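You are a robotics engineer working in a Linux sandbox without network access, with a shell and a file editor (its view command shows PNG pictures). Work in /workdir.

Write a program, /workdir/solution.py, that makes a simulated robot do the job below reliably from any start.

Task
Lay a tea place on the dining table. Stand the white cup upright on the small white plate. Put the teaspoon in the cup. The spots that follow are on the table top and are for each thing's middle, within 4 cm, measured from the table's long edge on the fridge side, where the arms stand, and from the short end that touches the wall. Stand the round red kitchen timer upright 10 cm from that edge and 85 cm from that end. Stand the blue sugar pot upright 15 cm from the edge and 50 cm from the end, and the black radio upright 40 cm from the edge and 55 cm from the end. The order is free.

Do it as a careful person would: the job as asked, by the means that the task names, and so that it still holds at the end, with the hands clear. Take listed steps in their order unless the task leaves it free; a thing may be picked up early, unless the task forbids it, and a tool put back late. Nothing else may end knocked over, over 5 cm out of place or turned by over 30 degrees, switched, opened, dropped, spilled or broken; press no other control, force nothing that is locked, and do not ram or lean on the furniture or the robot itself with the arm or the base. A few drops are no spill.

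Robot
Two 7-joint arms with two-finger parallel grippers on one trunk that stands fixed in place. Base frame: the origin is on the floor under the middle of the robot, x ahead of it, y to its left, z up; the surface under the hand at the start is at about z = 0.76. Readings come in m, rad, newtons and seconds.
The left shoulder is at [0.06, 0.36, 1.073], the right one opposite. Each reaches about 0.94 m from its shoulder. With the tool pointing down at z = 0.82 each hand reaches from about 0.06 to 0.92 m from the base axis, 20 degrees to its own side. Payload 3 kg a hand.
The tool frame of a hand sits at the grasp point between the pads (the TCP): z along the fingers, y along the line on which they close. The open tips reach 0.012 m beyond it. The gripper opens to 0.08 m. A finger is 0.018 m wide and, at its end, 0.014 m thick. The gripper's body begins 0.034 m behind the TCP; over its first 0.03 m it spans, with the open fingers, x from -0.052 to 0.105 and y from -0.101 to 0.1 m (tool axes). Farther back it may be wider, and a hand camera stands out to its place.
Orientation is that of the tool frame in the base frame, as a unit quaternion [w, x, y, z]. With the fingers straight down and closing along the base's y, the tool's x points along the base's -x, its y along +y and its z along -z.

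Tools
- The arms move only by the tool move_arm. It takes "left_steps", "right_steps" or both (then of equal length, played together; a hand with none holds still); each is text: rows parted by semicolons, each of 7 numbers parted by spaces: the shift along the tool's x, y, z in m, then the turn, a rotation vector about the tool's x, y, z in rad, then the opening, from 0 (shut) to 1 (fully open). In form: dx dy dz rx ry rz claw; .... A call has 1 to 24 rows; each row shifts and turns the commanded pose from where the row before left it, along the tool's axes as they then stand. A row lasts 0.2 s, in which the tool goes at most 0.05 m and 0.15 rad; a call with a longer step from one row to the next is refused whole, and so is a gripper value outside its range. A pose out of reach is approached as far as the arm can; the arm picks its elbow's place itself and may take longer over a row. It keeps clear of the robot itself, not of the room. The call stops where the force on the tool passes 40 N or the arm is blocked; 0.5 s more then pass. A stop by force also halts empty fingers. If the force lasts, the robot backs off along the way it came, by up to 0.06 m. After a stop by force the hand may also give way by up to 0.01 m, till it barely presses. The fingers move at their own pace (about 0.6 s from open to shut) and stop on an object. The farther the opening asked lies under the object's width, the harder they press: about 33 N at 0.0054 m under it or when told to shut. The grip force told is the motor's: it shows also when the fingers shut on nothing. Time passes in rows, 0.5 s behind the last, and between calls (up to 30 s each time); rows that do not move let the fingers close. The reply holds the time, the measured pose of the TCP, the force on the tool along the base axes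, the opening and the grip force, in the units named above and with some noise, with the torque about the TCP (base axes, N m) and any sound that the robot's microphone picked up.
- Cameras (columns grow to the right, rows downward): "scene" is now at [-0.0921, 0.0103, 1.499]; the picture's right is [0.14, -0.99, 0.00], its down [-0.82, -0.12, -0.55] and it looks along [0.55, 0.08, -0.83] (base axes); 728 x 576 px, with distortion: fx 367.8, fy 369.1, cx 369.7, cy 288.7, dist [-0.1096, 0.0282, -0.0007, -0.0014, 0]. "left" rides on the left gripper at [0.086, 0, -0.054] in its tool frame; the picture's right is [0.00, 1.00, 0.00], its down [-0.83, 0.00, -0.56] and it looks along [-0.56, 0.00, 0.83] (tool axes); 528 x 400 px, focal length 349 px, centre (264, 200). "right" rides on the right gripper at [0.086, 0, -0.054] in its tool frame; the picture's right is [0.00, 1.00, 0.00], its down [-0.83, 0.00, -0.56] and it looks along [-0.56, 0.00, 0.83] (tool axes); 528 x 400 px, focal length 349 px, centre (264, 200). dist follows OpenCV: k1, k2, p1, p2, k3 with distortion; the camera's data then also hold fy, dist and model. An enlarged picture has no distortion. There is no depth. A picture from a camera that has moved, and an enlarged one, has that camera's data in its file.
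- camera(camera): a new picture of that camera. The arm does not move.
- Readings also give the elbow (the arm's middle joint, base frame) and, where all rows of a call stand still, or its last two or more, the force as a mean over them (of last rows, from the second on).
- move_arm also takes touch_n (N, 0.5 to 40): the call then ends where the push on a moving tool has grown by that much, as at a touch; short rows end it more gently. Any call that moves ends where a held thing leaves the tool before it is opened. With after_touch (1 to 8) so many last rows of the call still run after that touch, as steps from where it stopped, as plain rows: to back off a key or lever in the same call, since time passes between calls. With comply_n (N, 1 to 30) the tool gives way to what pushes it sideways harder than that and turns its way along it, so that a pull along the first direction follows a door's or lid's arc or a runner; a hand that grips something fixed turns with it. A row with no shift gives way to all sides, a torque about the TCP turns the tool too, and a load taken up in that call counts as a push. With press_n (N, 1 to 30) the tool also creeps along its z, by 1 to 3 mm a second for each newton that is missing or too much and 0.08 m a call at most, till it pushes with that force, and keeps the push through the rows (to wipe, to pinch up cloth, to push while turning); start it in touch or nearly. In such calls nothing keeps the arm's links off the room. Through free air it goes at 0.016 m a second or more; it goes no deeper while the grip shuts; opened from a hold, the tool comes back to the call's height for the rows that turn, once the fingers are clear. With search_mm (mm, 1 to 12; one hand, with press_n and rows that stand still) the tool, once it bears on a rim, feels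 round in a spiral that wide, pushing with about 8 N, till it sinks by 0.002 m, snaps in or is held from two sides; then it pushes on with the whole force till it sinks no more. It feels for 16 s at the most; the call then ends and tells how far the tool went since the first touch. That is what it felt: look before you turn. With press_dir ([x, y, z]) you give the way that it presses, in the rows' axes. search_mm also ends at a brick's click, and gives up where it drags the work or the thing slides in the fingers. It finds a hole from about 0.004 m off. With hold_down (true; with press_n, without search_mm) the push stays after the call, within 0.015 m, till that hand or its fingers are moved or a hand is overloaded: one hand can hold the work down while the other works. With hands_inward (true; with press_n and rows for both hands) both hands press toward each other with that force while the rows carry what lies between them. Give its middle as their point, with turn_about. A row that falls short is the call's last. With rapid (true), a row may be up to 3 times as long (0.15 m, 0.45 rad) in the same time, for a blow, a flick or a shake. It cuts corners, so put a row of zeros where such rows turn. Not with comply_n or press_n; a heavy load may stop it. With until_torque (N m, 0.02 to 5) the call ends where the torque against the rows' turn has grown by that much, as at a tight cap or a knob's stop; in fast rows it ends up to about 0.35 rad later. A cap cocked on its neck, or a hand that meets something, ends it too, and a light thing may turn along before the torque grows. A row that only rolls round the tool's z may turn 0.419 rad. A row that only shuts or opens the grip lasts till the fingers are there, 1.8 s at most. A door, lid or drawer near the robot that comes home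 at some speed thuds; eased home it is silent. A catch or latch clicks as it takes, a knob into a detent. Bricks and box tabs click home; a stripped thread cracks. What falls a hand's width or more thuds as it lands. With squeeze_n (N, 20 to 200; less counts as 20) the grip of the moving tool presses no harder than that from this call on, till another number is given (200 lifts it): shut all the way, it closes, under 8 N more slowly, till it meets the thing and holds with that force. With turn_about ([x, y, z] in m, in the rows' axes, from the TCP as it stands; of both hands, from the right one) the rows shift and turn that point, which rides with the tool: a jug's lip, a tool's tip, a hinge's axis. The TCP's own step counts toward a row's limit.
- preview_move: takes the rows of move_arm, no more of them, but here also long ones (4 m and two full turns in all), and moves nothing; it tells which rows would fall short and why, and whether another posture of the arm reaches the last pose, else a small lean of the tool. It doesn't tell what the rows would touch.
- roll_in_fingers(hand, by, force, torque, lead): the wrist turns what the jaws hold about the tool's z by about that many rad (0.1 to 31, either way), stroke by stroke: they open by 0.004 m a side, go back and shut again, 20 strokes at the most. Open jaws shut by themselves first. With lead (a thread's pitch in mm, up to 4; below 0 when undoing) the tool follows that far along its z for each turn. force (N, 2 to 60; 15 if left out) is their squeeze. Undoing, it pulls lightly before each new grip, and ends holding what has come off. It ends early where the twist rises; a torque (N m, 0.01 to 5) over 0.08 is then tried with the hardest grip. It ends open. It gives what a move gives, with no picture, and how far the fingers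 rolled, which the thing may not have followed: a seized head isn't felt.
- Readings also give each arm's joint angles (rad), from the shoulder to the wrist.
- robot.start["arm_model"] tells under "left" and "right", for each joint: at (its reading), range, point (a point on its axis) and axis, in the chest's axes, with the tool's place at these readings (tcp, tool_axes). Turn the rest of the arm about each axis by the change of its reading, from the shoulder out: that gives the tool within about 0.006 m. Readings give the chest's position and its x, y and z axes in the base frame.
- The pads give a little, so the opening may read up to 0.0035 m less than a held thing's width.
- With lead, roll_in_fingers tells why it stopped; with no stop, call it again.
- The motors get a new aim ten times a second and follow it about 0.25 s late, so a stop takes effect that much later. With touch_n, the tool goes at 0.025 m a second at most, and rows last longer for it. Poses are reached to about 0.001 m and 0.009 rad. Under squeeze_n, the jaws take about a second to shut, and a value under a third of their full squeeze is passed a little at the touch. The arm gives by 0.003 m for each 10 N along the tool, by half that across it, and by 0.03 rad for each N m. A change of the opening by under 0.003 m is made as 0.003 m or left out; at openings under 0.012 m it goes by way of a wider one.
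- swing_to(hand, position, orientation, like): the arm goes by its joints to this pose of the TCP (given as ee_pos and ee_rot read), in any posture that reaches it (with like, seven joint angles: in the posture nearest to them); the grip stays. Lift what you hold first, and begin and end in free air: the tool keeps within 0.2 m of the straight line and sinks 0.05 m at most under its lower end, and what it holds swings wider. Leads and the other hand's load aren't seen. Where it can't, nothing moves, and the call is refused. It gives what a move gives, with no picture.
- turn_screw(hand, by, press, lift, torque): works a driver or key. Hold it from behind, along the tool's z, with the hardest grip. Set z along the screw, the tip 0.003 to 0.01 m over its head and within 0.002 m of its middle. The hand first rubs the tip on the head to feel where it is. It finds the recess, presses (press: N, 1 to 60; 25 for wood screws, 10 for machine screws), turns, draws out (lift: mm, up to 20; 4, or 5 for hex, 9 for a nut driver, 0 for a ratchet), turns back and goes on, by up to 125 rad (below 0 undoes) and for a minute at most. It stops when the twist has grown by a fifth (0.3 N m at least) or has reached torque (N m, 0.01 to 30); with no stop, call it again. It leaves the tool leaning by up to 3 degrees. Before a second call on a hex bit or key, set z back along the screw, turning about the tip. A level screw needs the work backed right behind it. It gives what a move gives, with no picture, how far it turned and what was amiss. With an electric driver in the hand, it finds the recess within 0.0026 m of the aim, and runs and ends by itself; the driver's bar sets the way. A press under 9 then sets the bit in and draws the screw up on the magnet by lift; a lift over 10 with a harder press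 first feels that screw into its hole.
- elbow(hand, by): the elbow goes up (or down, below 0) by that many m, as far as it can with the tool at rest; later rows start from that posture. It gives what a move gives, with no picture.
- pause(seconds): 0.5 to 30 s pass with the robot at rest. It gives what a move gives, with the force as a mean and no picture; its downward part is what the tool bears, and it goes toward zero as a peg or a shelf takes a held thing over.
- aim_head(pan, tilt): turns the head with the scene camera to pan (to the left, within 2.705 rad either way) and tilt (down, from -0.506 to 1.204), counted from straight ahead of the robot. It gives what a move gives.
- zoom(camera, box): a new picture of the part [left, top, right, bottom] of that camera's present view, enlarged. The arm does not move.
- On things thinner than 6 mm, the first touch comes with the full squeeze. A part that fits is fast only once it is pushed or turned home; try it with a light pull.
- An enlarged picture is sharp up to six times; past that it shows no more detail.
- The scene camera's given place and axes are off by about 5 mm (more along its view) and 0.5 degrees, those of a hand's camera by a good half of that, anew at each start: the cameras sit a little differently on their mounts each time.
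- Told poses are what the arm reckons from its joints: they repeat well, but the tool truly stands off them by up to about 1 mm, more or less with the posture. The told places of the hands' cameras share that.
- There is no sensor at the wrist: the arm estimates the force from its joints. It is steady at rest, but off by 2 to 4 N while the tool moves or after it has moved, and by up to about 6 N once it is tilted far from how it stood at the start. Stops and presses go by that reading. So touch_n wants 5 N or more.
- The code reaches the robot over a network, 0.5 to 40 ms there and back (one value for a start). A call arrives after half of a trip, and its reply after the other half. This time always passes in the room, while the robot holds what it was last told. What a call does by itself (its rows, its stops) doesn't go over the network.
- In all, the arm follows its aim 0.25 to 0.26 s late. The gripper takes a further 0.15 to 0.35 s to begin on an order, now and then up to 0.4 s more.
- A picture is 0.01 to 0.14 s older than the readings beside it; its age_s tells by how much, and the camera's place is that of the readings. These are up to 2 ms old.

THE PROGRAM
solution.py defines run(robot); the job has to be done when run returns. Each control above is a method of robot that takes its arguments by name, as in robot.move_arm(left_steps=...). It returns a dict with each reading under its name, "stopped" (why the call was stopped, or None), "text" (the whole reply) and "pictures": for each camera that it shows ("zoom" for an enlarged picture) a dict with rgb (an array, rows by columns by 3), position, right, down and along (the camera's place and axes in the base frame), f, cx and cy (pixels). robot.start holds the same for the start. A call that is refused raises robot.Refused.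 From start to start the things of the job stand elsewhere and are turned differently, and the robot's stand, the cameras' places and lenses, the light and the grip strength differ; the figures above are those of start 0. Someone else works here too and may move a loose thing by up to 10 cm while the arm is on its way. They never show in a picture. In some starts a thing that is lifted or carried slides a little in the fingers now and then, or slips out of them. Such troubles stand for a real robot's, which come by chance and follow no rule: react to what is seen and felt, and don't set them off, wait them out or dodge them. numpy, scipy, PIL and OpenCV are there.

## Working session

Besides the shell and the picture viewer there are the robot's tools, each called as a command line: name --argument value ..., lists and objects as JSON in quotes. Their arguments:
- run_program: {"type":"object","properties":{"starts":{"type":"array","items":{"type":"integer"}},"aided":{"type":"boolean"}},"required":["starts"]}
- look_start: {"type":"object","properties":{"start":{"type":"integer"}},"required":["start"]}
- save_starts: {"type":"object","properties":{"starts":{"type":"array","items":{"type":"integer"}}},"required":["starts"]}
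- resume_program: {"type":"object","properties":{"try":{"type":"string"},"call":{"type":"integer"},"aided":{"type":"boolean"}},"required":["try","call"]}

Start 0 reads:
clock: 0.0
left_ee_pos: [0.521, 0.1861, 1.102]
left_ee_rot: [-0.001, -0.001, 1.0, 0.0]
left_force: [0.0, 0.0, 0.0]
left_torque: [0.0, 0.0, 0.0]
left_finger_gap: 0.0799
left_grasp_force: 0.1
left_joint angles: [0.244, -0.188, 0.11, 2.199, 0.023, 1.131, 0.344]
left_elbow: [0.0791, 0.3461, 1.3989]
right_ee_pos: [0.5833, -0.197, 1.092]
right_ee_rot: [0.0, 0.0, 1.0, 0.0]
right_force: [0.0, 0.0, 0.0]
right_torque: [0.0, 0.0, 0.0]
right_finger_gap: 0.0799
right_grasp_force: 0.0
right_joint angles: [0.22, -0.014, 0.082, 2.03, 0.002, 1.126, 0.302]
right_elbow: [0.1339, -0.336, 1.39]
chest position: [0.0001, -0.0, 1.0731]
chest axes: [[1.0, 0.0, 0.0], [0.0, 1.0, 0.0], [0.0, 0.0, 1.0]]
head pan, tilt: [0.143, 0.983]
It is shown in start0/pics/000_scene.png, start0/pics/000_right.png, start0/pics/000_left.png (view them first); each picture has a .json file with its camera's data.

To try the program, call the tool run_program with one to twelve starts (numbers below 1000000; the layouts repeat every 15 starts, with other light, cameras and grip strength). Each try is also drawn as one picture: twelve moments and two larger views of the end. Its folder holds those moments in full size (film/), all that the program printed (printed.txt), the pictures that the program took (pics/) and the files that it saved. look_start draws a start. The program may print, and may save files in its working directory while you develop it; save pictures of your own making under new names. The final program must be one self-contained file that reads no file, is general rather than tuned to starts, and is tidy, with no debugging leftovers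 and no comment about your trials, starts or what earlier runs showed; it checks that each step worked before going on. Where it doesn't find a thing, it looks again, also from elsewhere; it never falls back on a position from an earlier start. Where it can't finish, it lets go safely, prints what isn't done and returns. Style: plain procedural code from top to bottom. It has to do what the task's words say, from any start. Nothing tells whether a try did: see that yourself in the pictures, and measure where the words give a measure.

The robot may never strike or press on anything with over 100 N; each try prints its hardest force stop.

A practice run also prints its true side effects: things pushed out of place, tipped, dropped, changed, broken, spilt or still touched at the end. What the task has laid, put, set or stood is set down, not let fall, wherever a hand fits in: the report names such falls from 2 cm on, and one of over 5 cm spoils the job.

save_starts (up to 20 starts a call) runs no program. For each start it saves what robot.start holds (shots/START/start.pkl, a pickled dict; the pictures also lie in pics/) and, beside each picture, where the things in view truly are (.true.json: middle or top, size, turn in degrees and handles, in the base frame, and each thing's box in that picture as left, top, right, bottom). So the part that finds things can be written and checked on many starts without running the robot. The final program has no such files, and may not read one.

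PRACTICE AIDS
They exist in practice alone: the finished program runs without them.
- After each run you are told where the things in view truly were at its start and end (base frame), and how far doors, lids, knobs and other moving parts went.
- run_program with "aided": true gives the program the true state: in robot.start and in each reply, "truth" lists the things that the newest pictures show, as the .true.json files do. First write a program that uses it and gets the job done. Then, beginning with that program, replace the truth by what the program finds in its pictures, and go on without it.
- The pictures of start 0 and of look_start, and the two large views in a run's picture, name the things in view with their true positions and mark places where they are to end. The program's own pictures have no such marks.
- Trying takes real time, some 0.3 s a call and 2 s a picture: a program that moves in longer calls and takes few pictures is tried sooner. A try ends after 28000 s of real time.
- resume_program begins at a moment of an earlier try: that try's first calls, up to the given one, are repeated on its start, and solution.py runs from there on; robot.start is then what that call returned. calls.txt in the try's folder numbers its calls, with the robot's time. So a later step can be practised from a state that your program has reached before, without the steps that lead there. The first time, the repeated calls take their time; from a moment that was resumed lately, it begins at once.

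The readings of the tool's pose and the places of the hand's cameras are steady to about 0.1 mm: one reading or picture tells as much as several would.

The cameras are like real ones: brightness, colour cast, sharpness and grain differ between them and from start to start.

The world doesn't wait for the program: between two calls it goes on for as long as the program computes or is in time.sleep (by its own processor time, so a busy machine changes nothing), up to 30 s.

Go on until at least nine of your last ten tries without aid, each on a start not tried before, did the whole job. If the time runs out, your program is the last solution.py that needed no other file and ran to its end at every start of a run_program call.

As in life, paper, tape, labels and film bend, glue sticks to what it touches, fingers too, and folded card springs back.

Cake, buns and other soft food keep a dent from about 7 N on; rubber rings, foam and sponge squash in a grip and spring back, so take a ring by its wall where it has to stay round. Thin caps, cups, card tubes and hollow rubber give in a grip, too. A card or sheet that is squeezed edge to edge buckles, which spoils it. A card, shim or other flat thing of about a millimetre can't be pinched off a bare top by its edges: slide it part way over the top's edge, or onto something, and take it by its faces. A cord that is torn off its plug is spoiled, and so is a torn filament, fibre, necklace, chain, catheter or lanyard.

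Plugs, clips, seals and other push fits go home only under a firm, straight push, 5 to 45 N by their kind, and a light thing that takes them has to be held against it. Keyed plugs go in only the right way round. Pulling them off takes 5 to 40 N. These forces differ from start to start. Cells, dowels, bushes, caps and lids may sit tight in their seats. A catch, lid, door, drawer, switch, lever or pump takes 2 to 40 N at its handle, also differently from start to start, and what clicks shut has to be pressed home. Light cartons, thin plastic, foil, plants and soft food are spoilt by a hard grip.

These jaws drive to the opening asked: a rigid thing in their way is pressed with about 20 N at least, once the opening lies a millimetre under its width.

```bash
cd /workdir; ls -laR . | head -50; cat start0/pics/*.json; nproc; free -g; python3 -c "import cv2, scipy, numpy; print(cv2.__version__, scipy.__version__, numpy.__version__)"; pip list 2>/dev/null
```

```text
.:
total 16
drwxr-xr-x  4 agent agent 4096 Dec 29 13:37 .
drwxr-xr-x 22 root  root  4096 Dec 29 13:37 ..
drwxr-xr-x  2 agent agent 4096 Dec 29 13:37 pics
drwxr-xr-x  3 agent agent 4096 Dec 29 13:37 start0

./pics:
total 8
drwxr-xr-x 2 agent agent 4096 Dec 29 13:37 .
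drwxr-xr-x 4 agent agent 4096 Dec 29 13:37 ..

./start0:
total 12
drwxr-xr-x 3 agent agent 4096 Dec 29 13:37 .
drwxr-xr-x 4 agent agent 4096 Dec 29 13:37 ..
drwxr-xr-x 2 agent agent 4096 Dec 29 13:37 pics

./start0/pics:
total 1320
drwxr-xr-x 2 agent agent   4096 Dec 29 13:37 .
drwxr-xr-x 3 agent agent   4096 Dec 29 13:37 ..
-rw-r--r-- 1 agent agent    191 Jan  1  1970 000_left.json
-rw-r--r-- 1 agent agent 293668 Jan  1  1970 000_left.png
-rw-r--r-- 1 agent agent    197 Jan  1  1970 000_right.json
-rw-r--r-- 1 agent agent 338578 Jan  1  1970 000_right.png
-rw-r--r-- 1 agent agent    278 Jan  1  1970 000_scene.json
-rw-r--r-- 1 agent agent 692636 Jan  1  1970 000_scene.png
{"position": [0.4351, 0.186, 1.1559], "right": [-0.0006, 1.0, 0.0009], "down": [0.8284, 0.0, 0.5601], "along": [0.5601, 0.0011, -0.8284], "f": 348.9, "cx": 264.0, "cy": 200.0, "age_s": 0.047}{"position": [0.4967, -0.1979, 1.1462], "right": [0.0011, 1.0, 0.0004], "down": [0.8281, -0.0011, 0.5607], "along": [0.5607, -0.0004, -0.8281], "f": 348.9, "cx": 264.0, "cy": 200.0, "age_s": 0.036}{"position": [-0.0921, 0.0103, 1.499], "right": [0.1419, -0.9899, 0.0], "down": [-0.8238, -0.1181, -0.5544], "along": [0.5488, 0.0787, -0.8323], "f": 367.8, "cx": 369.7, "cy": 288.7, "fy": 369.1, "dist": [-0.1096, 0.0282, -0.0007, -0.0014, 0], "model": "radial", "age_s": 0.039}2
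               total        used        free      shared  buff/cache   available
Mem:               3           0           3           0           0           3
Swap:              0           0           0
4.12.0 1.16.1 2.3.5
```

View /workdir/start0/pics/000_scene.png

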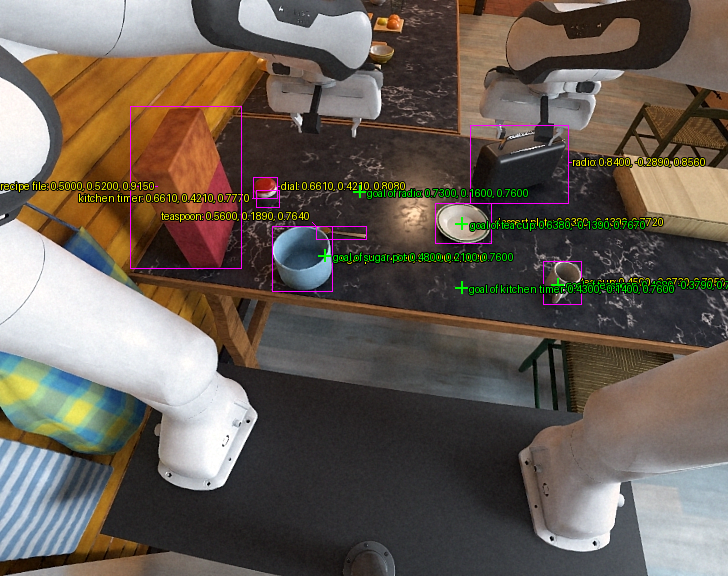

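View /workdir/start0/pics/000_right.png

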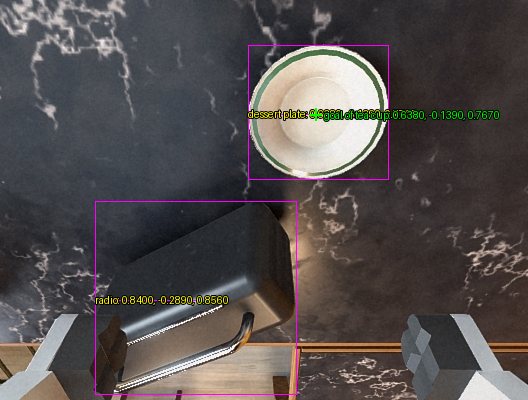

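View /workdir/start0/pics/000_left.png

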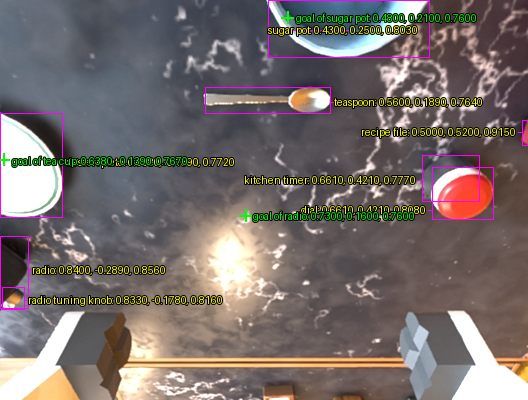

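save_starts --starts '[0,1,2,3,4,5,6,7,8,9,10,11,12,13,14]'

```text
shots/0: start.pkl, pics/000_scene.true.json, pics/000_right.true.json, pics/000_left.true.json
shots/1: start.pkl, pics/000_scene.true.json, pics/000_right.true.json, pics/000_left.true.json
shots/2: start.pkl, pics/000_scene.true.json, pics/000_right.true.json, pics/000_left.true.json
shots/3: start.pkl, pics/000_scene.true.json, pics/000_right.true.json, pics/000_left.true.json
shots/4: start.pkl, pics/000_scene.true.json, pics/000_right.true.json, pics/000_left.true.json
shots/5: start.pkl, pics/000_scene.true.json, pics/000_right.true.json, pics/000_left.true.json
shots/6: start.pkl, pics/000_scene.true.json, pics/000_right.true.json, pics/000_left.true.json
shots/7: start.pkl, pics/000_scene.true.json, pics/000_right.true.json, pics/000_left.true.json
shots/8: start.pkl, pics/000_scene.true.json, pics/000_right.true.json, pics/000_left.true.json
shots/9: start.pkl, pics/000_scene.true.json, pics/000_right.true.json, pics/000_left.true.json
shots/10: start.pkl, pics/000_scene.true.json, pics/000_right.true.json, pics/000_left.true.json
shots/11: start.pkl, pics/000_scene.true.json, pics/000_right.true.json, pics/000_left.true.json
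shots/12: start.pkl, pics/000_scene.true.json, pics/000_right.true.json, pics/000_left.true.json
shots/13: start.pkl, pics/000_scene.true.json, pics/000_right.true.json, pics/000_left.true.json
shots/14: start.pkl, pics/000_scene.true.json, pics/000_right.true.json, pics/000_left.true.json
```

```bash
cd /workdir; ls -R shots/0; cat shots/0/pics/000_scene.true.json; echo; python3 -c "
import pickle
d=pickle.load(open('shots/0/start.pkl','rb'))
for k,v in d.items():
    if k=='pictures':
        for c,p in v.items(): print(c,{a:(b if a!='rgb' else b.shape) for a,b in p.items()})
    else: print(k,repr(v))
"
```

```text
shots/0:
pics
start.pkl

shots/0/pics:
000_left.json
000_left.png
000_left.true.json
000_right.json
000_right.png
000_right.true.json
000_scene.json
000_scene.png
000_scene.true.json
{"time_s": 0.0, "things": [{"name": "tea cup", "centre": [0.45, -0.373, 0.795], "size": [0.103, 0.064, 0.07], "yaw": 161.0, "tilt": 0, "foot_top_z": [0.76, 0.83], "handles": [[0.409, -0.358, 0.8]], "box": [543, 261, 581, 304]}, {"name": "dessert plate", "centre": [0.638, -0.139, 0.772], "size": [0.15, 0.15, 0.024], "yaw": 91.0, "tilt": 0, "foot_top_z": [0.76, 0.784], "box": [435, 203, 491, 243]}, {"name": "teaspoon", "centre": [0.56, 0.189, 0.764], "size": [0.141, 0.029, 0.007], "yaw": 90.0, "tilt": 0, "foot_top_z": [0.76, 0.767], "box": [316, 226, 366, 239]}, {"name": "kitchen timer", "centre": [0.661, 0.421, 0.777], "size": [0.062, 0.062, 0.034], "yaw": 178.0, "tilt": 0, "foot_top_z": [0.76, 0.794], "box": [256, 190, 279, 207]}, {"name": "dining table", "top": [0.715, -0.205, 0.76], "size": [1.79, 0.705], "yaw": 90.0}, {"name": "sugar pot", "centre": [0.43, 0.25, 0.803], "size": [0.136, 0.132, 0.085], "yaw": -170.0, "tilt": 0, "foot_top_z": [0.76, 0.845], "box": [272, 226,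 332, 291]}, {"name": "radio", "centre": [0.84, -0.289, 0.856], "size": [0.26, 0.086, 0.192], "yaw": 121.0, "tilt": 0, "foot_top_z": [0.76, 0.952], "handles": [[0.84, -0.289, 0.944]], "box": [470, 125, 568, 203]}, {"name": "radio tuning knob", "centre": [0.833, -0.178, 0.816], "handles": [[0.834, -0.177, 0.816]], "moves": "turns", "axis": [-0.86, -0.52, 0.0], "pivot": [0.826, -0.182, 0.816], "now": 0.0, "shut_open": [0.0, 270.0]}, {"name": "recipe file", "centre": [0.5, 0.52, 0.915], "size": [0.08, 0.22, 0.31], "yaw": 98.0, "tilt": 0, "foot_top_z": [0.76, 1.07], "box": [130, 106, 241, 268]}, {"name": "dial", "centre": [0.661, 0.421, 0.808], "moves": "turns", "axis": [0.0, 0.0, -1.0], "pivot": [0.661, 0.421, 0.799], "now": 0.0, "shut_open": [0.0, 355.0], "box": [253, 177, 277, 198]}]}
stopped None
text 'clock: 0.0\nleft_ee_pos: [0.521, 0.1861, 1.102]\nleft_ee_rot: [-0.001, -0.001, 1.0, 0.0]\nleft_force: [0.0, 0.0, 0.0]\nleft_torque: [0.0, 0.0, 0.0]\nleft_finger_gap: 0.0799\nleft_grasp_force: 0.1\nleft_joint angles: [0.244, -0.188, 0.11, 2.199, 0.023, 1.131, 0.344]\nleft_elbow: [0.0791, 0.3461, 1.3989]\nright_ee_pos: [0.5833, -0.197, 1.092]\nright_ee_rot: [0.0, 0.0, 1.0, 0.0]\nright_force: [0.0, 0.0, 0.0]\nright_torque: [0.0, 0.0, 0.0]\nright_finger_gap: 0.0799\nright_grasp_force: 0.0\nright_joint angles: [0.22, -0.014, 0.082, 2.03, 0.002, 1.126, 0.302]\nright_elbow: [0.1339, -0.336, 1.39]\nchest position: [0.0001, -0.0, 1.0731]\nchest axes: [[1.0, 0.0, 0.0], [0.0, 1.0, 0.0], [0.0, 0.0, 1.0]]\nhead pan, tilt: [0.143, 0.983]'
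clock 0.0
left_ee_pos [0.521, 0.1861, 1.102]
left_ee_rot [-0.001, -0.001, 1.0, 0.0]
left_force [0.0, 0.0, 0.0]
left_torque [0.0, 0.0, 0.0]
left_finger_gap 0.0799
left_grasp_force 0.1
left_joint angles [0.244, -0.188, 0.11, 2.199, 0.023, 1.131, 0.344]
left_elbow [0.0791, 0.3461, 1.3989]
right_ee_pos [0.5833, -0.197, 1.092]
right_ee_rot [0.0, 0.0, 1.0, 0.0]
right_force [0.0, 0.0, 0.0]
right_torque [0.0, 0.0, 0.0]
right_finger_gap 0.0799
right_grasp_force 0.0
right_joint angles [0.22, -0.014, 0.082, 2.03, 0.002, 1.126, 0.302]
right_elbow [0.1339, -0.336, 1.39]
chest position [0.0001, -0.0, 1.0731]
chest axes [[1.0, 0.0, 0.0], [0.0, 1.0, 0.0], [0.0, 0.0, 1.0]]
head pan, tilt [0.143, 0.983]
scene {'position': array([-0.0921,  0.0103,  1.499 ]), 'right': array([ 0.1419, -0.9899,  0.    ]), 'down': array([-0.8238, -0.1181, -0.5544]), 'along': array([ 0.5488,  0.0787, -0.8323]), 'f': 367.8, 'cx': 369.7, 'cy': 288.7, 'fy': 369.1, 'dist': array([-0.1096,  0.0282, -0.0007, -0.0014,  0.    ]), 'model': 'radial', 'age_s': 0.039, 'rgb': (576, 728, 3)}
right {'position': array([ 0.4967, -0.1979,  1.1462]), 'right': array([1.1e-03, 1.0e+00, 4.0e-04]), 'down': array([ 0.8281, -0.0011,  0.5607]), 'along': array([ 5.607e-01, -4.000e-04, -8.281e-01]), 'f': 348.9, 'cx': 264.0, 'cy': 200.0, 'age_s': 0.036, 'rgb': (400, 528, 3)}
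left {'position': array([0.4351, 0.186 , 1.1559]), 'right': array([-6.e-04,  1.e+00,  9.e-04]), 'down': array([0.8284, 0.    , 0.5601]), 'along': array([ 0.5601,  0.0011, -0.8284]), 'f': 348.9, 'cx': 264.0, 'cy': 200.0, 'age_s': 0.047, 'rgb': (400, 528, 3)}
arm_model {'left': {'at': [0.24487, -0.18762, 0.10978, 2.19946, 0.02269, 1.13028, 0.34418], 'range': [[-2.86234, 2.86234], [-1.72788, 1.72788], [-2.86234, 2.86234], [0.10472, 3.03687], [-2.86234, 2.86234], [-0.57596, 3.12414], [-3.64774, 2.07694]], 'point': [[0.06, 0.36, 0.0], [0.06, 0.36, 0.0], [0.0028, 0.3743, 0.3104], [0.0788, 0.346, 0.3258], [0.4382, 0.2156, 0.2361], [0.4382, 0.2156, 0.2361], [0.521, 0.1861, 0.129]], 'axis': [[0.0, 0.0, -1.0], [0.2425, 0.9702, 0.0], [0.181, -0.0452, -0.9824], [0.3454, 0.9382, 0.0204], [-0.8513, 0.3041, 0.4276], [0.3363, 0.9418, -0.0001], [0.0013, -0.0003, 1.0]], 'slides': [False, False, False, False, False, False, False], 'tcp': [0.5209, 0.1861, 0.029], 'tool_axes': [[-1.0, -0.0012, 0.0013], [-0.0012, 1.0, 0.0003], [-0.0013, 0.0003, -1.0]]}, 'right': {'at': [0.22009, -0.01414, 0.08151, 2.03069, 0.00105, 1.12539, 0.30159], 'range': [[-2.86234, 2.86234], [-1.72788, 1.72788], [-2.86234, 2.86234], [0.10472, 3.03687], [-2.86234, 2.86234], [-0.57596, 3.12414], [-3.64774, 2.07694]], 'point': [[0.06, -0.36, 0.0], [0.06, -0.36, 0.0], [0.0556, -0.361, 0.316], [0.1344, -0.3365, 0.3171], [0.4992, -0.223, 0.226], [0.4992, -0.223, 0.226], [0.5832, -0.197, 0.119]], 'axis': [[0.0, 0.0, 1.0], [-0.2184, 0.9759, 0.0], [-0.0138, -0.0031, 0.9999], [-0.2972, 0.9548, -0.0012], [0.8617, 0.2676, -0.4311], [-0.2967, 0.955, -0.0002], [-0.0002, -0.0002, -1.0]], 'slides': [False, False, False, False, False, False, False], 'tcp': [0.5832, -0.197, 0.019], 'tool_axes': [[-1.0, 0.0003, 0.0002], [0.0003, 1.0, -0.0002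], [-0.0002, -0.0002, -1.0]]}}
```

```bash
cd /workdir; cat > summ.py <<'E'
import json,sys,pickle
for s in sys.argv[1:]:
    th={}
    for c in ['scene','left','right']:
        for t in json.load(open(f'shots/{s}/pics/000_{c}.true.json'))['things']:
            th.setdefault(t['name'],t)
    d=pickle.load(open(f'shots/{s}/start.pkl','rb'))
    print('==',s,d['left_ee_pos'],d['right_ee_pos'],d['head pan, tilt'],d['chest position'])
    for n in sorted(th):
        t=th[n]
        if 'moves' in t: continue
        print('  ',n,t.get('centre',t.get('top')),t.get('size'),t.get('yaw'),t.get('tilt'),t.get('handles',''))
E
python3 summ.py $(seq 0 14)
python3 -c "
from PIL import Image
for k in range(4):
    im=Image.new('RGB',(728*2,576*2))
    for i in range(4):
        s=k*4+i
        if s<15: im.paste(Image.open(f'shots/{s}/pics/000_scene.png'),((i%2)*728,(i//2)*576))
    im.save(f'pics/m{k}.png')
"
```

```text
== 0 [0.521, 0.1861, 1.102] [0.5833, -0.197, 1.092] [0.143, 0.983] [0.0001, -0.0, 1.0731]
   dessert plate [0.638, -0.139, 0.772] [0.15, 0.15, 0.024] 91.0 0 
   dining table [0.715, -0.205, 0.76] [1.79, 0.705] 90.0 None 
   kitchen timer [0.661, 0.421, 0.777] [0.062, 0.062, 0.034] 178.0 0 
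   radio [0.84, -0.289, 0.856] [0.26, 0.086, 0.192] 121.0 0 [[0.84, -0.289, 0.944]]
   recipe file [0.5, 0.52, 0.915] [0.08, 0.22, 0.31] 98.0 0 
   sugar pot [0.43, 0.25, 0.803] [0.136, 0.132, 0.085] -170.0 0 
   tea cup [0.45, -0.373, 0.795] [0.103, 0.064, 0.07] 161.0 0 [[0.409, -0.358, 0.8]]
   teaspoon [0.56, 0.189, 0.764] [0.141, 0.029, 0.007] 90.0 0 
== 1 [0.585, 0.2176, 1.1033] [0.4614, -0.2596, 1.1171] [0.094, 0.712] [0.0001, 0.0001, 1.0731]
   dessert plate [0.426, -0.052, 0.772] [0.15, 0.15, 0.024] -10.0 0 
   dining table [0.715, -0.255, 0.76] [1.79, 0.705] 90.0 None 
   kitchen timer [0.65, 0.23, 0.777] [0.062, 0.062, 0.034] 90.0 0 
   radio [0.733, -0.207, 0.856] [0.26, 0.086, 0.192] -100.0 0 [[0.733, -0.207, 0.944]]
   recipe file [0.5, 0.47, 0.915] [0.08, 0.22, 0.31] 98.0 0 
   sugar pot [0.453, 0.237, 0.803] [0.136, 0.132, 0.085] -9.0 0 
   tea cup [0.437, -0.385, 0.795] [0.103, 0.064, 0.07] -113.0 0 [[0.419, -0.426, 0.8]]
   teaspoon [0.715, 0.317, 0.764] [0.141, 0.029, 0.007] -15.0 0 
== 2 [0.5778, 0.3105, 1.1452] [0.5922, -0.221, 1.1472] [0.19, 0.923] [-0.0, 0.0001, 1.0731]
   dessert plate [0.49, 0.02, 0.772] [0.15, 0.15, 0.024] 90.0 0 
   dining table [0.665, -0.205, 0.76] [1.79, 0.705] 90.0 None 
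   kitchen timer [0.822, 0.343, 0.777] [0.062, 0.062, 0.034] -52.0 0 
   radio [0.843, -0.087, 0.856] [0.26, 0.086, 0.192] -7.0 0 [[0.843, -0.087, 0.944]]
   recipe file [0.45, 0.52, 0.915] [0.08, 0.22, 0.31] 98.0 0 
   sugar pot [0.364, 0.299, 0.803] [0.136, 0.132, 0.085] -110.0 0 
   tea cup [0.426, -0.322, 0.795] [0.103, 0.064, 0.07] -100.0 0 [[0.419, -0.366, 0.8]]
   teaspoon [0.558, 0.38, 0.764] [0.141, 0.029, 0.007] 10.0 0 
== 3 [0.5968, 0.1831, 1.1247] [0.5281, -0.294, 1.0953] [0.302, 0.918] [0.0001, 0.0001, 1.0731]
   dessert plate [0.374, -0.05, 0.772] [0.15, 0.15, 0.024] 162.0 0 
   dining table [0.665, -0.255, 0.76] [1.79, 0.705] 90.0 None 
   kitchen timer [0.528, 0.283, 0.777] [0.062, 0.062, 0.034] -179.0 0 
   radio [0.865, -0.209, 0.856] [0.26, 0.086, 0.192] 3.0 0 [[0.865, -0.209, 0.944]]
   recipe file [0.45, 0.47, 0.915] [0.08, 0.22, 0.31] 98.0 0 
   sugar pot [0.374, 0.298, 0.803] [0.136, 0.132, 0.085] 17.0 0 
   tea cup [0.467, -0.288, 0.795] [0.103, 0.064, 0.07] -48.0 0 [[0.496, -0.321, 0.8]]
   teaspoon [0.54, -0.01, 0.764] [0.141, 0.029, 0.007] -65.0 0 
== 4 [0.5685, 0.2071, 1.0808] [0.6129, -0.2693, 1.0672] [0.297, 1.03] [0.0002, -0.0, 1.073]
   dessert plate [0.39, -0.047, 0.772] [0.15, 0.15, 0.024] 177.0 0 
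   dining table [0.665, -0.255, 0.76] [1.79, 0.705] 90.0 None 
   kitchen timer [0.439, 0.178, 0.777] [0.062, 0.062, 0.034] 34.0 0 
   radio [0.875, -0.099, 0.856] [0.26, 0.086, 0.192] 48.0 0 [[0.875, -0.099, 0.944]]
   recipe file [0.45, 0.47, 0.915] [0.08, 0.22, 0.31] 98.0 0 
   sugar pot [0.416, 0.333, 0.803] [0.136, 0.132, 0.085] 177.0 0 
   tea cup [0.461, -0.273, 0.795] [0.103, 0.064, 0.07] -102.0 0 [[0.452, -0.316, 0.8]]
   teaspoon [0.57, 0.249, 0.764] [0.141, 0.029, 0.007] 152.0 0 
== 5 [0.607, 0.3346, 1.1271] [0.5334, -0.2123, 1.0739] [0.276, 0.745] [0.0, 0.0, 1.0729]
   dessert plate [0.419, 0.018, 0.772] [0.15, 0.15, 0.024] -82.0 0 
   dining table [0.715, -0.205, 0.76] [1.79, 0.705] 90.0 None 
   kitchen timer [0.65, 0.353, 0.777] [0.062, 0.062, 0.034] -137.0 0 
   radio [0.815, -0.329, 0.856] [0.26, 0.086, 0.192] -105.0 0 [[0.815, -0.329, 0.944]]
   recipe file [0.5, 0.52, 0.915] [0.08, 0.22, 0.31] 98.0 0 
   sugar pot [0.437, 0.329, 0.803] [0.136, 0.132, 0.085] -83.0 0 
   tea cup [0.655, -0.281, 0.795] [0.103, 0.064, 0.07] -12.0 0 [[0.699, -0.29, 0.8]]
   teaspoon [0.493, 0.206, 0.764] [0.141, 0.029, 0.007] 162.0 0 
== 6 [0.4992, 0.2286, 1.0637] [0.5848, -0.2663, 1.0673] [0.187, 0.899] [0.0002, 0.0, 1.073]
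   dessert plate [0.489, 0.003, 0.772] [0.15, 0.15, 0.024] -91.0 0 
   dining table [0.715, -0.205, 0.76] [1.79, 0.705] 90.0 None 
   kitchen timer [0.731, 0.401, 0.777] [0.062, 0.062, 0.034] 0.0 0 
   radio [0.774, -0.136, 0.856] [0.26, 0.086, 0.192] 111.0 0 [[0.774, -0.136, 0.944]]
   recipe file [0.5, 0.52, 0.915] [0.08, 0.22, 0.31] 98.0 0 
   sugar pot [0.432, 0.22, 0.803] [0.136, 0.132, 0.085] -4.0 0 
   tea cup [0.59, -0.349, 0.795] [0.103, 0.064, 0.07] 135.0 0 [[0.559, -0.317, 0.8]]
   teaspoon [0.641, 0.382, 0.764] [0.141, 0.029, 0.007] -118.0 0 
== 7 [0.5766, 0.256, 1.0412] [0.5333, -0.1905, 1.0456] [0.276, 0.782] [-0.0001, -0.0001, 1.0728]
   dessert plate [0.556, 0.016, 0.772] [0.15, 0.15, 0.024] 91.0 0 
   dining table [0.715, -0.205, 0.76] [1.79, 0.705] 90.0 None 
   kitchen timer [0.771, 0.426, 0.777] [0.062, 0.062, 0.034] 65.0 0 
   radio [0.803, -0.088, 0.856] [0.26, 0.086, 0.192] 108.0 0 [[0.803, -0.088, 0.944]]
   recipe file [0.5, 0.52, 0.915] [0.08, 0.22, 0.31] 98.0 0 
   sugar pot [0.434, 0.266, 0.803] [0.136, 0.132, 0.085] -152.0 0 
   tea cup [0.462, -0.326, 0.795] [0.103, 0.064, 0.07] 118.0 0 [[0.442, -0.287, 0.8]]
   teaspoon [0.625, 0.314, 0.764] [0.141, 0.029, 0.007] 40.0 0 
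== 8 [0.5989, 0.3036, 1.1047] [0.4799, -0.1956, 1.1296] [-0.099, 0.71] [0.0002, -0.0001, 1.0731]
   dessert plate [0.637, -0.016, 0.772] [0.15, 0.15, 0.024] -93.0 0 
   dining table [0.765, -0.155, 0.76] [1.79, 0.705] 90.0 None 
   kitchen timer [0.71, 0.365, 0.777] [0.062, 0.062, 0.034] -135.0 0 
   radio [0.768, -0.229, 0.856] [0.26, 0.086, 0.192] -170.0 0 [[0.768, -0.229, 0.944]]
   recipe file [0.55, 0.57, 0.915] [0.08, 0.22, 0.31] 98.0 0 
   sugar pot [0.488, 0.279, 0.803] [0.136, 0.132, 0.085] 50.0 0 
   tea cup [0.483, -0.339, 0.795] [0.103, 0.064, 0.07] -127.0 0 [[0.456, -0.374, 0.8]]
   teaspoon [0.61, 0.239, 0.764] [0.141, 0.029, 0.007] 90.0 0 
== 9 [0.5441, 0.3584, 1.0729] [0.6276, -0.1316, 1.1374] [0.045, 0.962] [-0.0, 0.0003, 1.073]
   dessert plate [0.797, -0.049, 0.772] [0.15, 0.15, 0.024] 174.0 0 
   dining table [0.765, -0.155, 0.76] [1.79, 0.705] 90.0 None 
   kitchen timer [0.69, 0.362, 0.777] [0.062, 0.062, 0.034] 57.0 0 
   radio [0.759, -0.294, 0.856] [0.26, 0.086, 0.192] -164.0 0 [[0.759, -0.294, 0.944]]
   recipe file [0.55, 0.57, 0.915] [0.08, 0.22, 0.31] 98.0 0 
   sugar pot [0.51, 0.41, 0.803] [0.136, 0.132, 0.085] 80.0 0 
   tea cup [0.512, -0.144, 0.795] [0.103, 0.064, 0.07] -9.0 0 [[0.556, -0.15, 0.8]]
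   teaspoon [0.557, 0.212, 0.764] [0.141, 0.029, 0.007] 165.0 0 
== 10 [0.5216, 0.3214, 1.1157] [0.6258, -0.1479, 1.1131] [0.176, 0.742] [-0.0001, 0.0002, 1.073]
   dessert plate [0.457, 0.0, 0.772] [0.15, 0.15, 0.024] -79.0 0 
   kitchen timer [0.488, 0.154, 0.777] [0.062, 0.062, 0.034] -164.0 0 
   radio [0.681, -0.285, 0.856] [0.26, 0.086, 0.192] -81.0 0 [[0.681, -0.285, 0.944]]
   recipe file [0.5, 0.52, 0.915] [0.08, 0.22, 0.31] 98.0 0 
   sugar pot [0.439, 0.331, 0.803] [0.136, 0.132, 0.085] 94.0 0 
   tea cup [0.46, -0.176, 0.795] [0.103, 0.064, 0.07] -39.0 0 [[0.495, -0.204, 0.8]]
   teaspoon [0.644, 0.374, 0.764] [0.141, 0.029, 0.007] -153.0 0 
== 11 [0.6344, 0.2183, 1.1216] [0.5652, -0.2113, 1.1012] [0.162, 0.866] [0.0001, -0.0001, 1.073]
   dessert plate [0.544, -0.04, 0.772] [0.15, 0.15, 0.024] -101.0 0 
   dining table [0.715, -0.255, 0.76] [1.79, 0.705] 90.0 None 
   kitchen timer [0.58, 0.359, 0.777] [0.062, 0.062, 0.034] 65.0 0 
   radio [0.892, -0.248, 0.856] [0.26, 0.086, 0.192] 178.0 0 [[0.892, -0.248, 0.944]]
   recipe file [0.5, 0.47, 0.915] [0.08, 0.22, 0.31] 98.0 0 
   sugar pot [0.431, 0.28, 0.803] [0.136, 0.132, 0.085] 110.0 0 
   tea cup [0.506, -0.279, 0.795] [0.103, 0.064, 0.07] 151.0 0 [[0.467, -0.257, 0.8]]
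   teaspoon [0.398, 0.086, 0.764] [0.141, 0.029, 0.007] -101.0 0 
== 12 [0.5509, 0.2299, 1.0916] [0.5916, -0.1724, 1.1051] [0.209, 0.784] [0.0001, 0.0001, 1.073]
   dessert plate [0.408, 0.013, 0.772] [0.15, 0.15, 0.024] 99.0 0 
   dining table [0.665, -0.205, 0.76] [1.79, 0.705] 90.0 None 
   kitchen timer [0.559, 0.342, 0.777] [0.062, 0.062, 0.034] -97.0 0 
   radio [0.787, -0.169, 0.856] [0.26, 0.086, 0.192] 96.0 0 [[0.787, -0.169, 0.944]]
   recipe file [0.45, 0.52, 0.915] [0.08, 0.22, 0.31] 98.0 0 
   sugar pot [0.377, 0.234, 0.803] [0.136, 0.132, 0.085] -114.0 0 
   tea cup [0.34, -0.247, 0.795] [0.103, 0.064, 0.07] -121.0 0 [[0.317, -0.285, 0.8]]
   teaspoon [0.51, 0.189, 0.764] [0.141, 0.029, 0.007] 90.0 0 
== 13 [0.5864, 0.1541, 1.1494] [0.5083, -0.2416, 1.1452] [0.173, 0.733] [-0.0001, -0.0002, 1.073]
   dessert plate [0.598, -0.078, 0.772] [0.15, 0.15, 0.024] 111.0 0 
   dining table [0.715, -0.255, 0.76] [1.79, 0.705] 90.0 None 
   kitchen timer [0.576, 0.285, 0.777] [0.062, 0.062, 0.034] 108.0 0 
   radio [0.84, -0.274, 0.856] [0.26, 0.086, 0.192] 53.0 0 [[0.84, -0.274, 0.944]]
   recipe file [0.5, 0.47, 0.915] [0.08, 0.22, 0.31] 98.0 0 
   sugar pot [0.436, 0.294, 0.803] [0.136, 0.132, 0.085] 104.0 0 
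   tea cup [0.424, -0.392, 0.795] [0.103, 0.064, 0.07] -11.0 0 [[0.468, -0.4, 0.8]]
   teaspoon [0.613, 0.11, 0.764] [0.141, 0.029, 0.007] -179.0 0 
== 14 [0.5274, 0.4364, 1.0572] [0.6729, -0.1695, 1.052] [0.272, 0.855] [-0.0001, 0.0002, 1.0731]
   dessert plate [0.537, 0.046, 0.772] [0.15, 0.15, 0.024] 175.0 0 
   dining table [0.765, -0.155, 0.76] [1.79, 0.705] 90.0 None 
   kitchen timer [0.786, 0.374, 0.777] [0.062, 0.062, 0.034] 152.0 0 
   radio [0.812, -0.116, 0.856] [0.26, 0.086, 0.192] -7.0 0 [[0.812, -0.116, 0.944]]
   recipe file [0.55, 0.57, 0.915] [0.08, 0.22, 0.31] 98.0 0 
   sugar pot [0.609, 0.427, 0.803] [0.136, 0.132, 0.085] 97.0 0 
   tea cup [0.77, 0.05, 0.795] [0.103, 0.064, 0.07] 60.0 0 [[0.792, 0.089, 0.8]]
   teaspoon [0.447, 0.322, 0.764] [0.141, 0.029, 0.007] 100.0 0 
```

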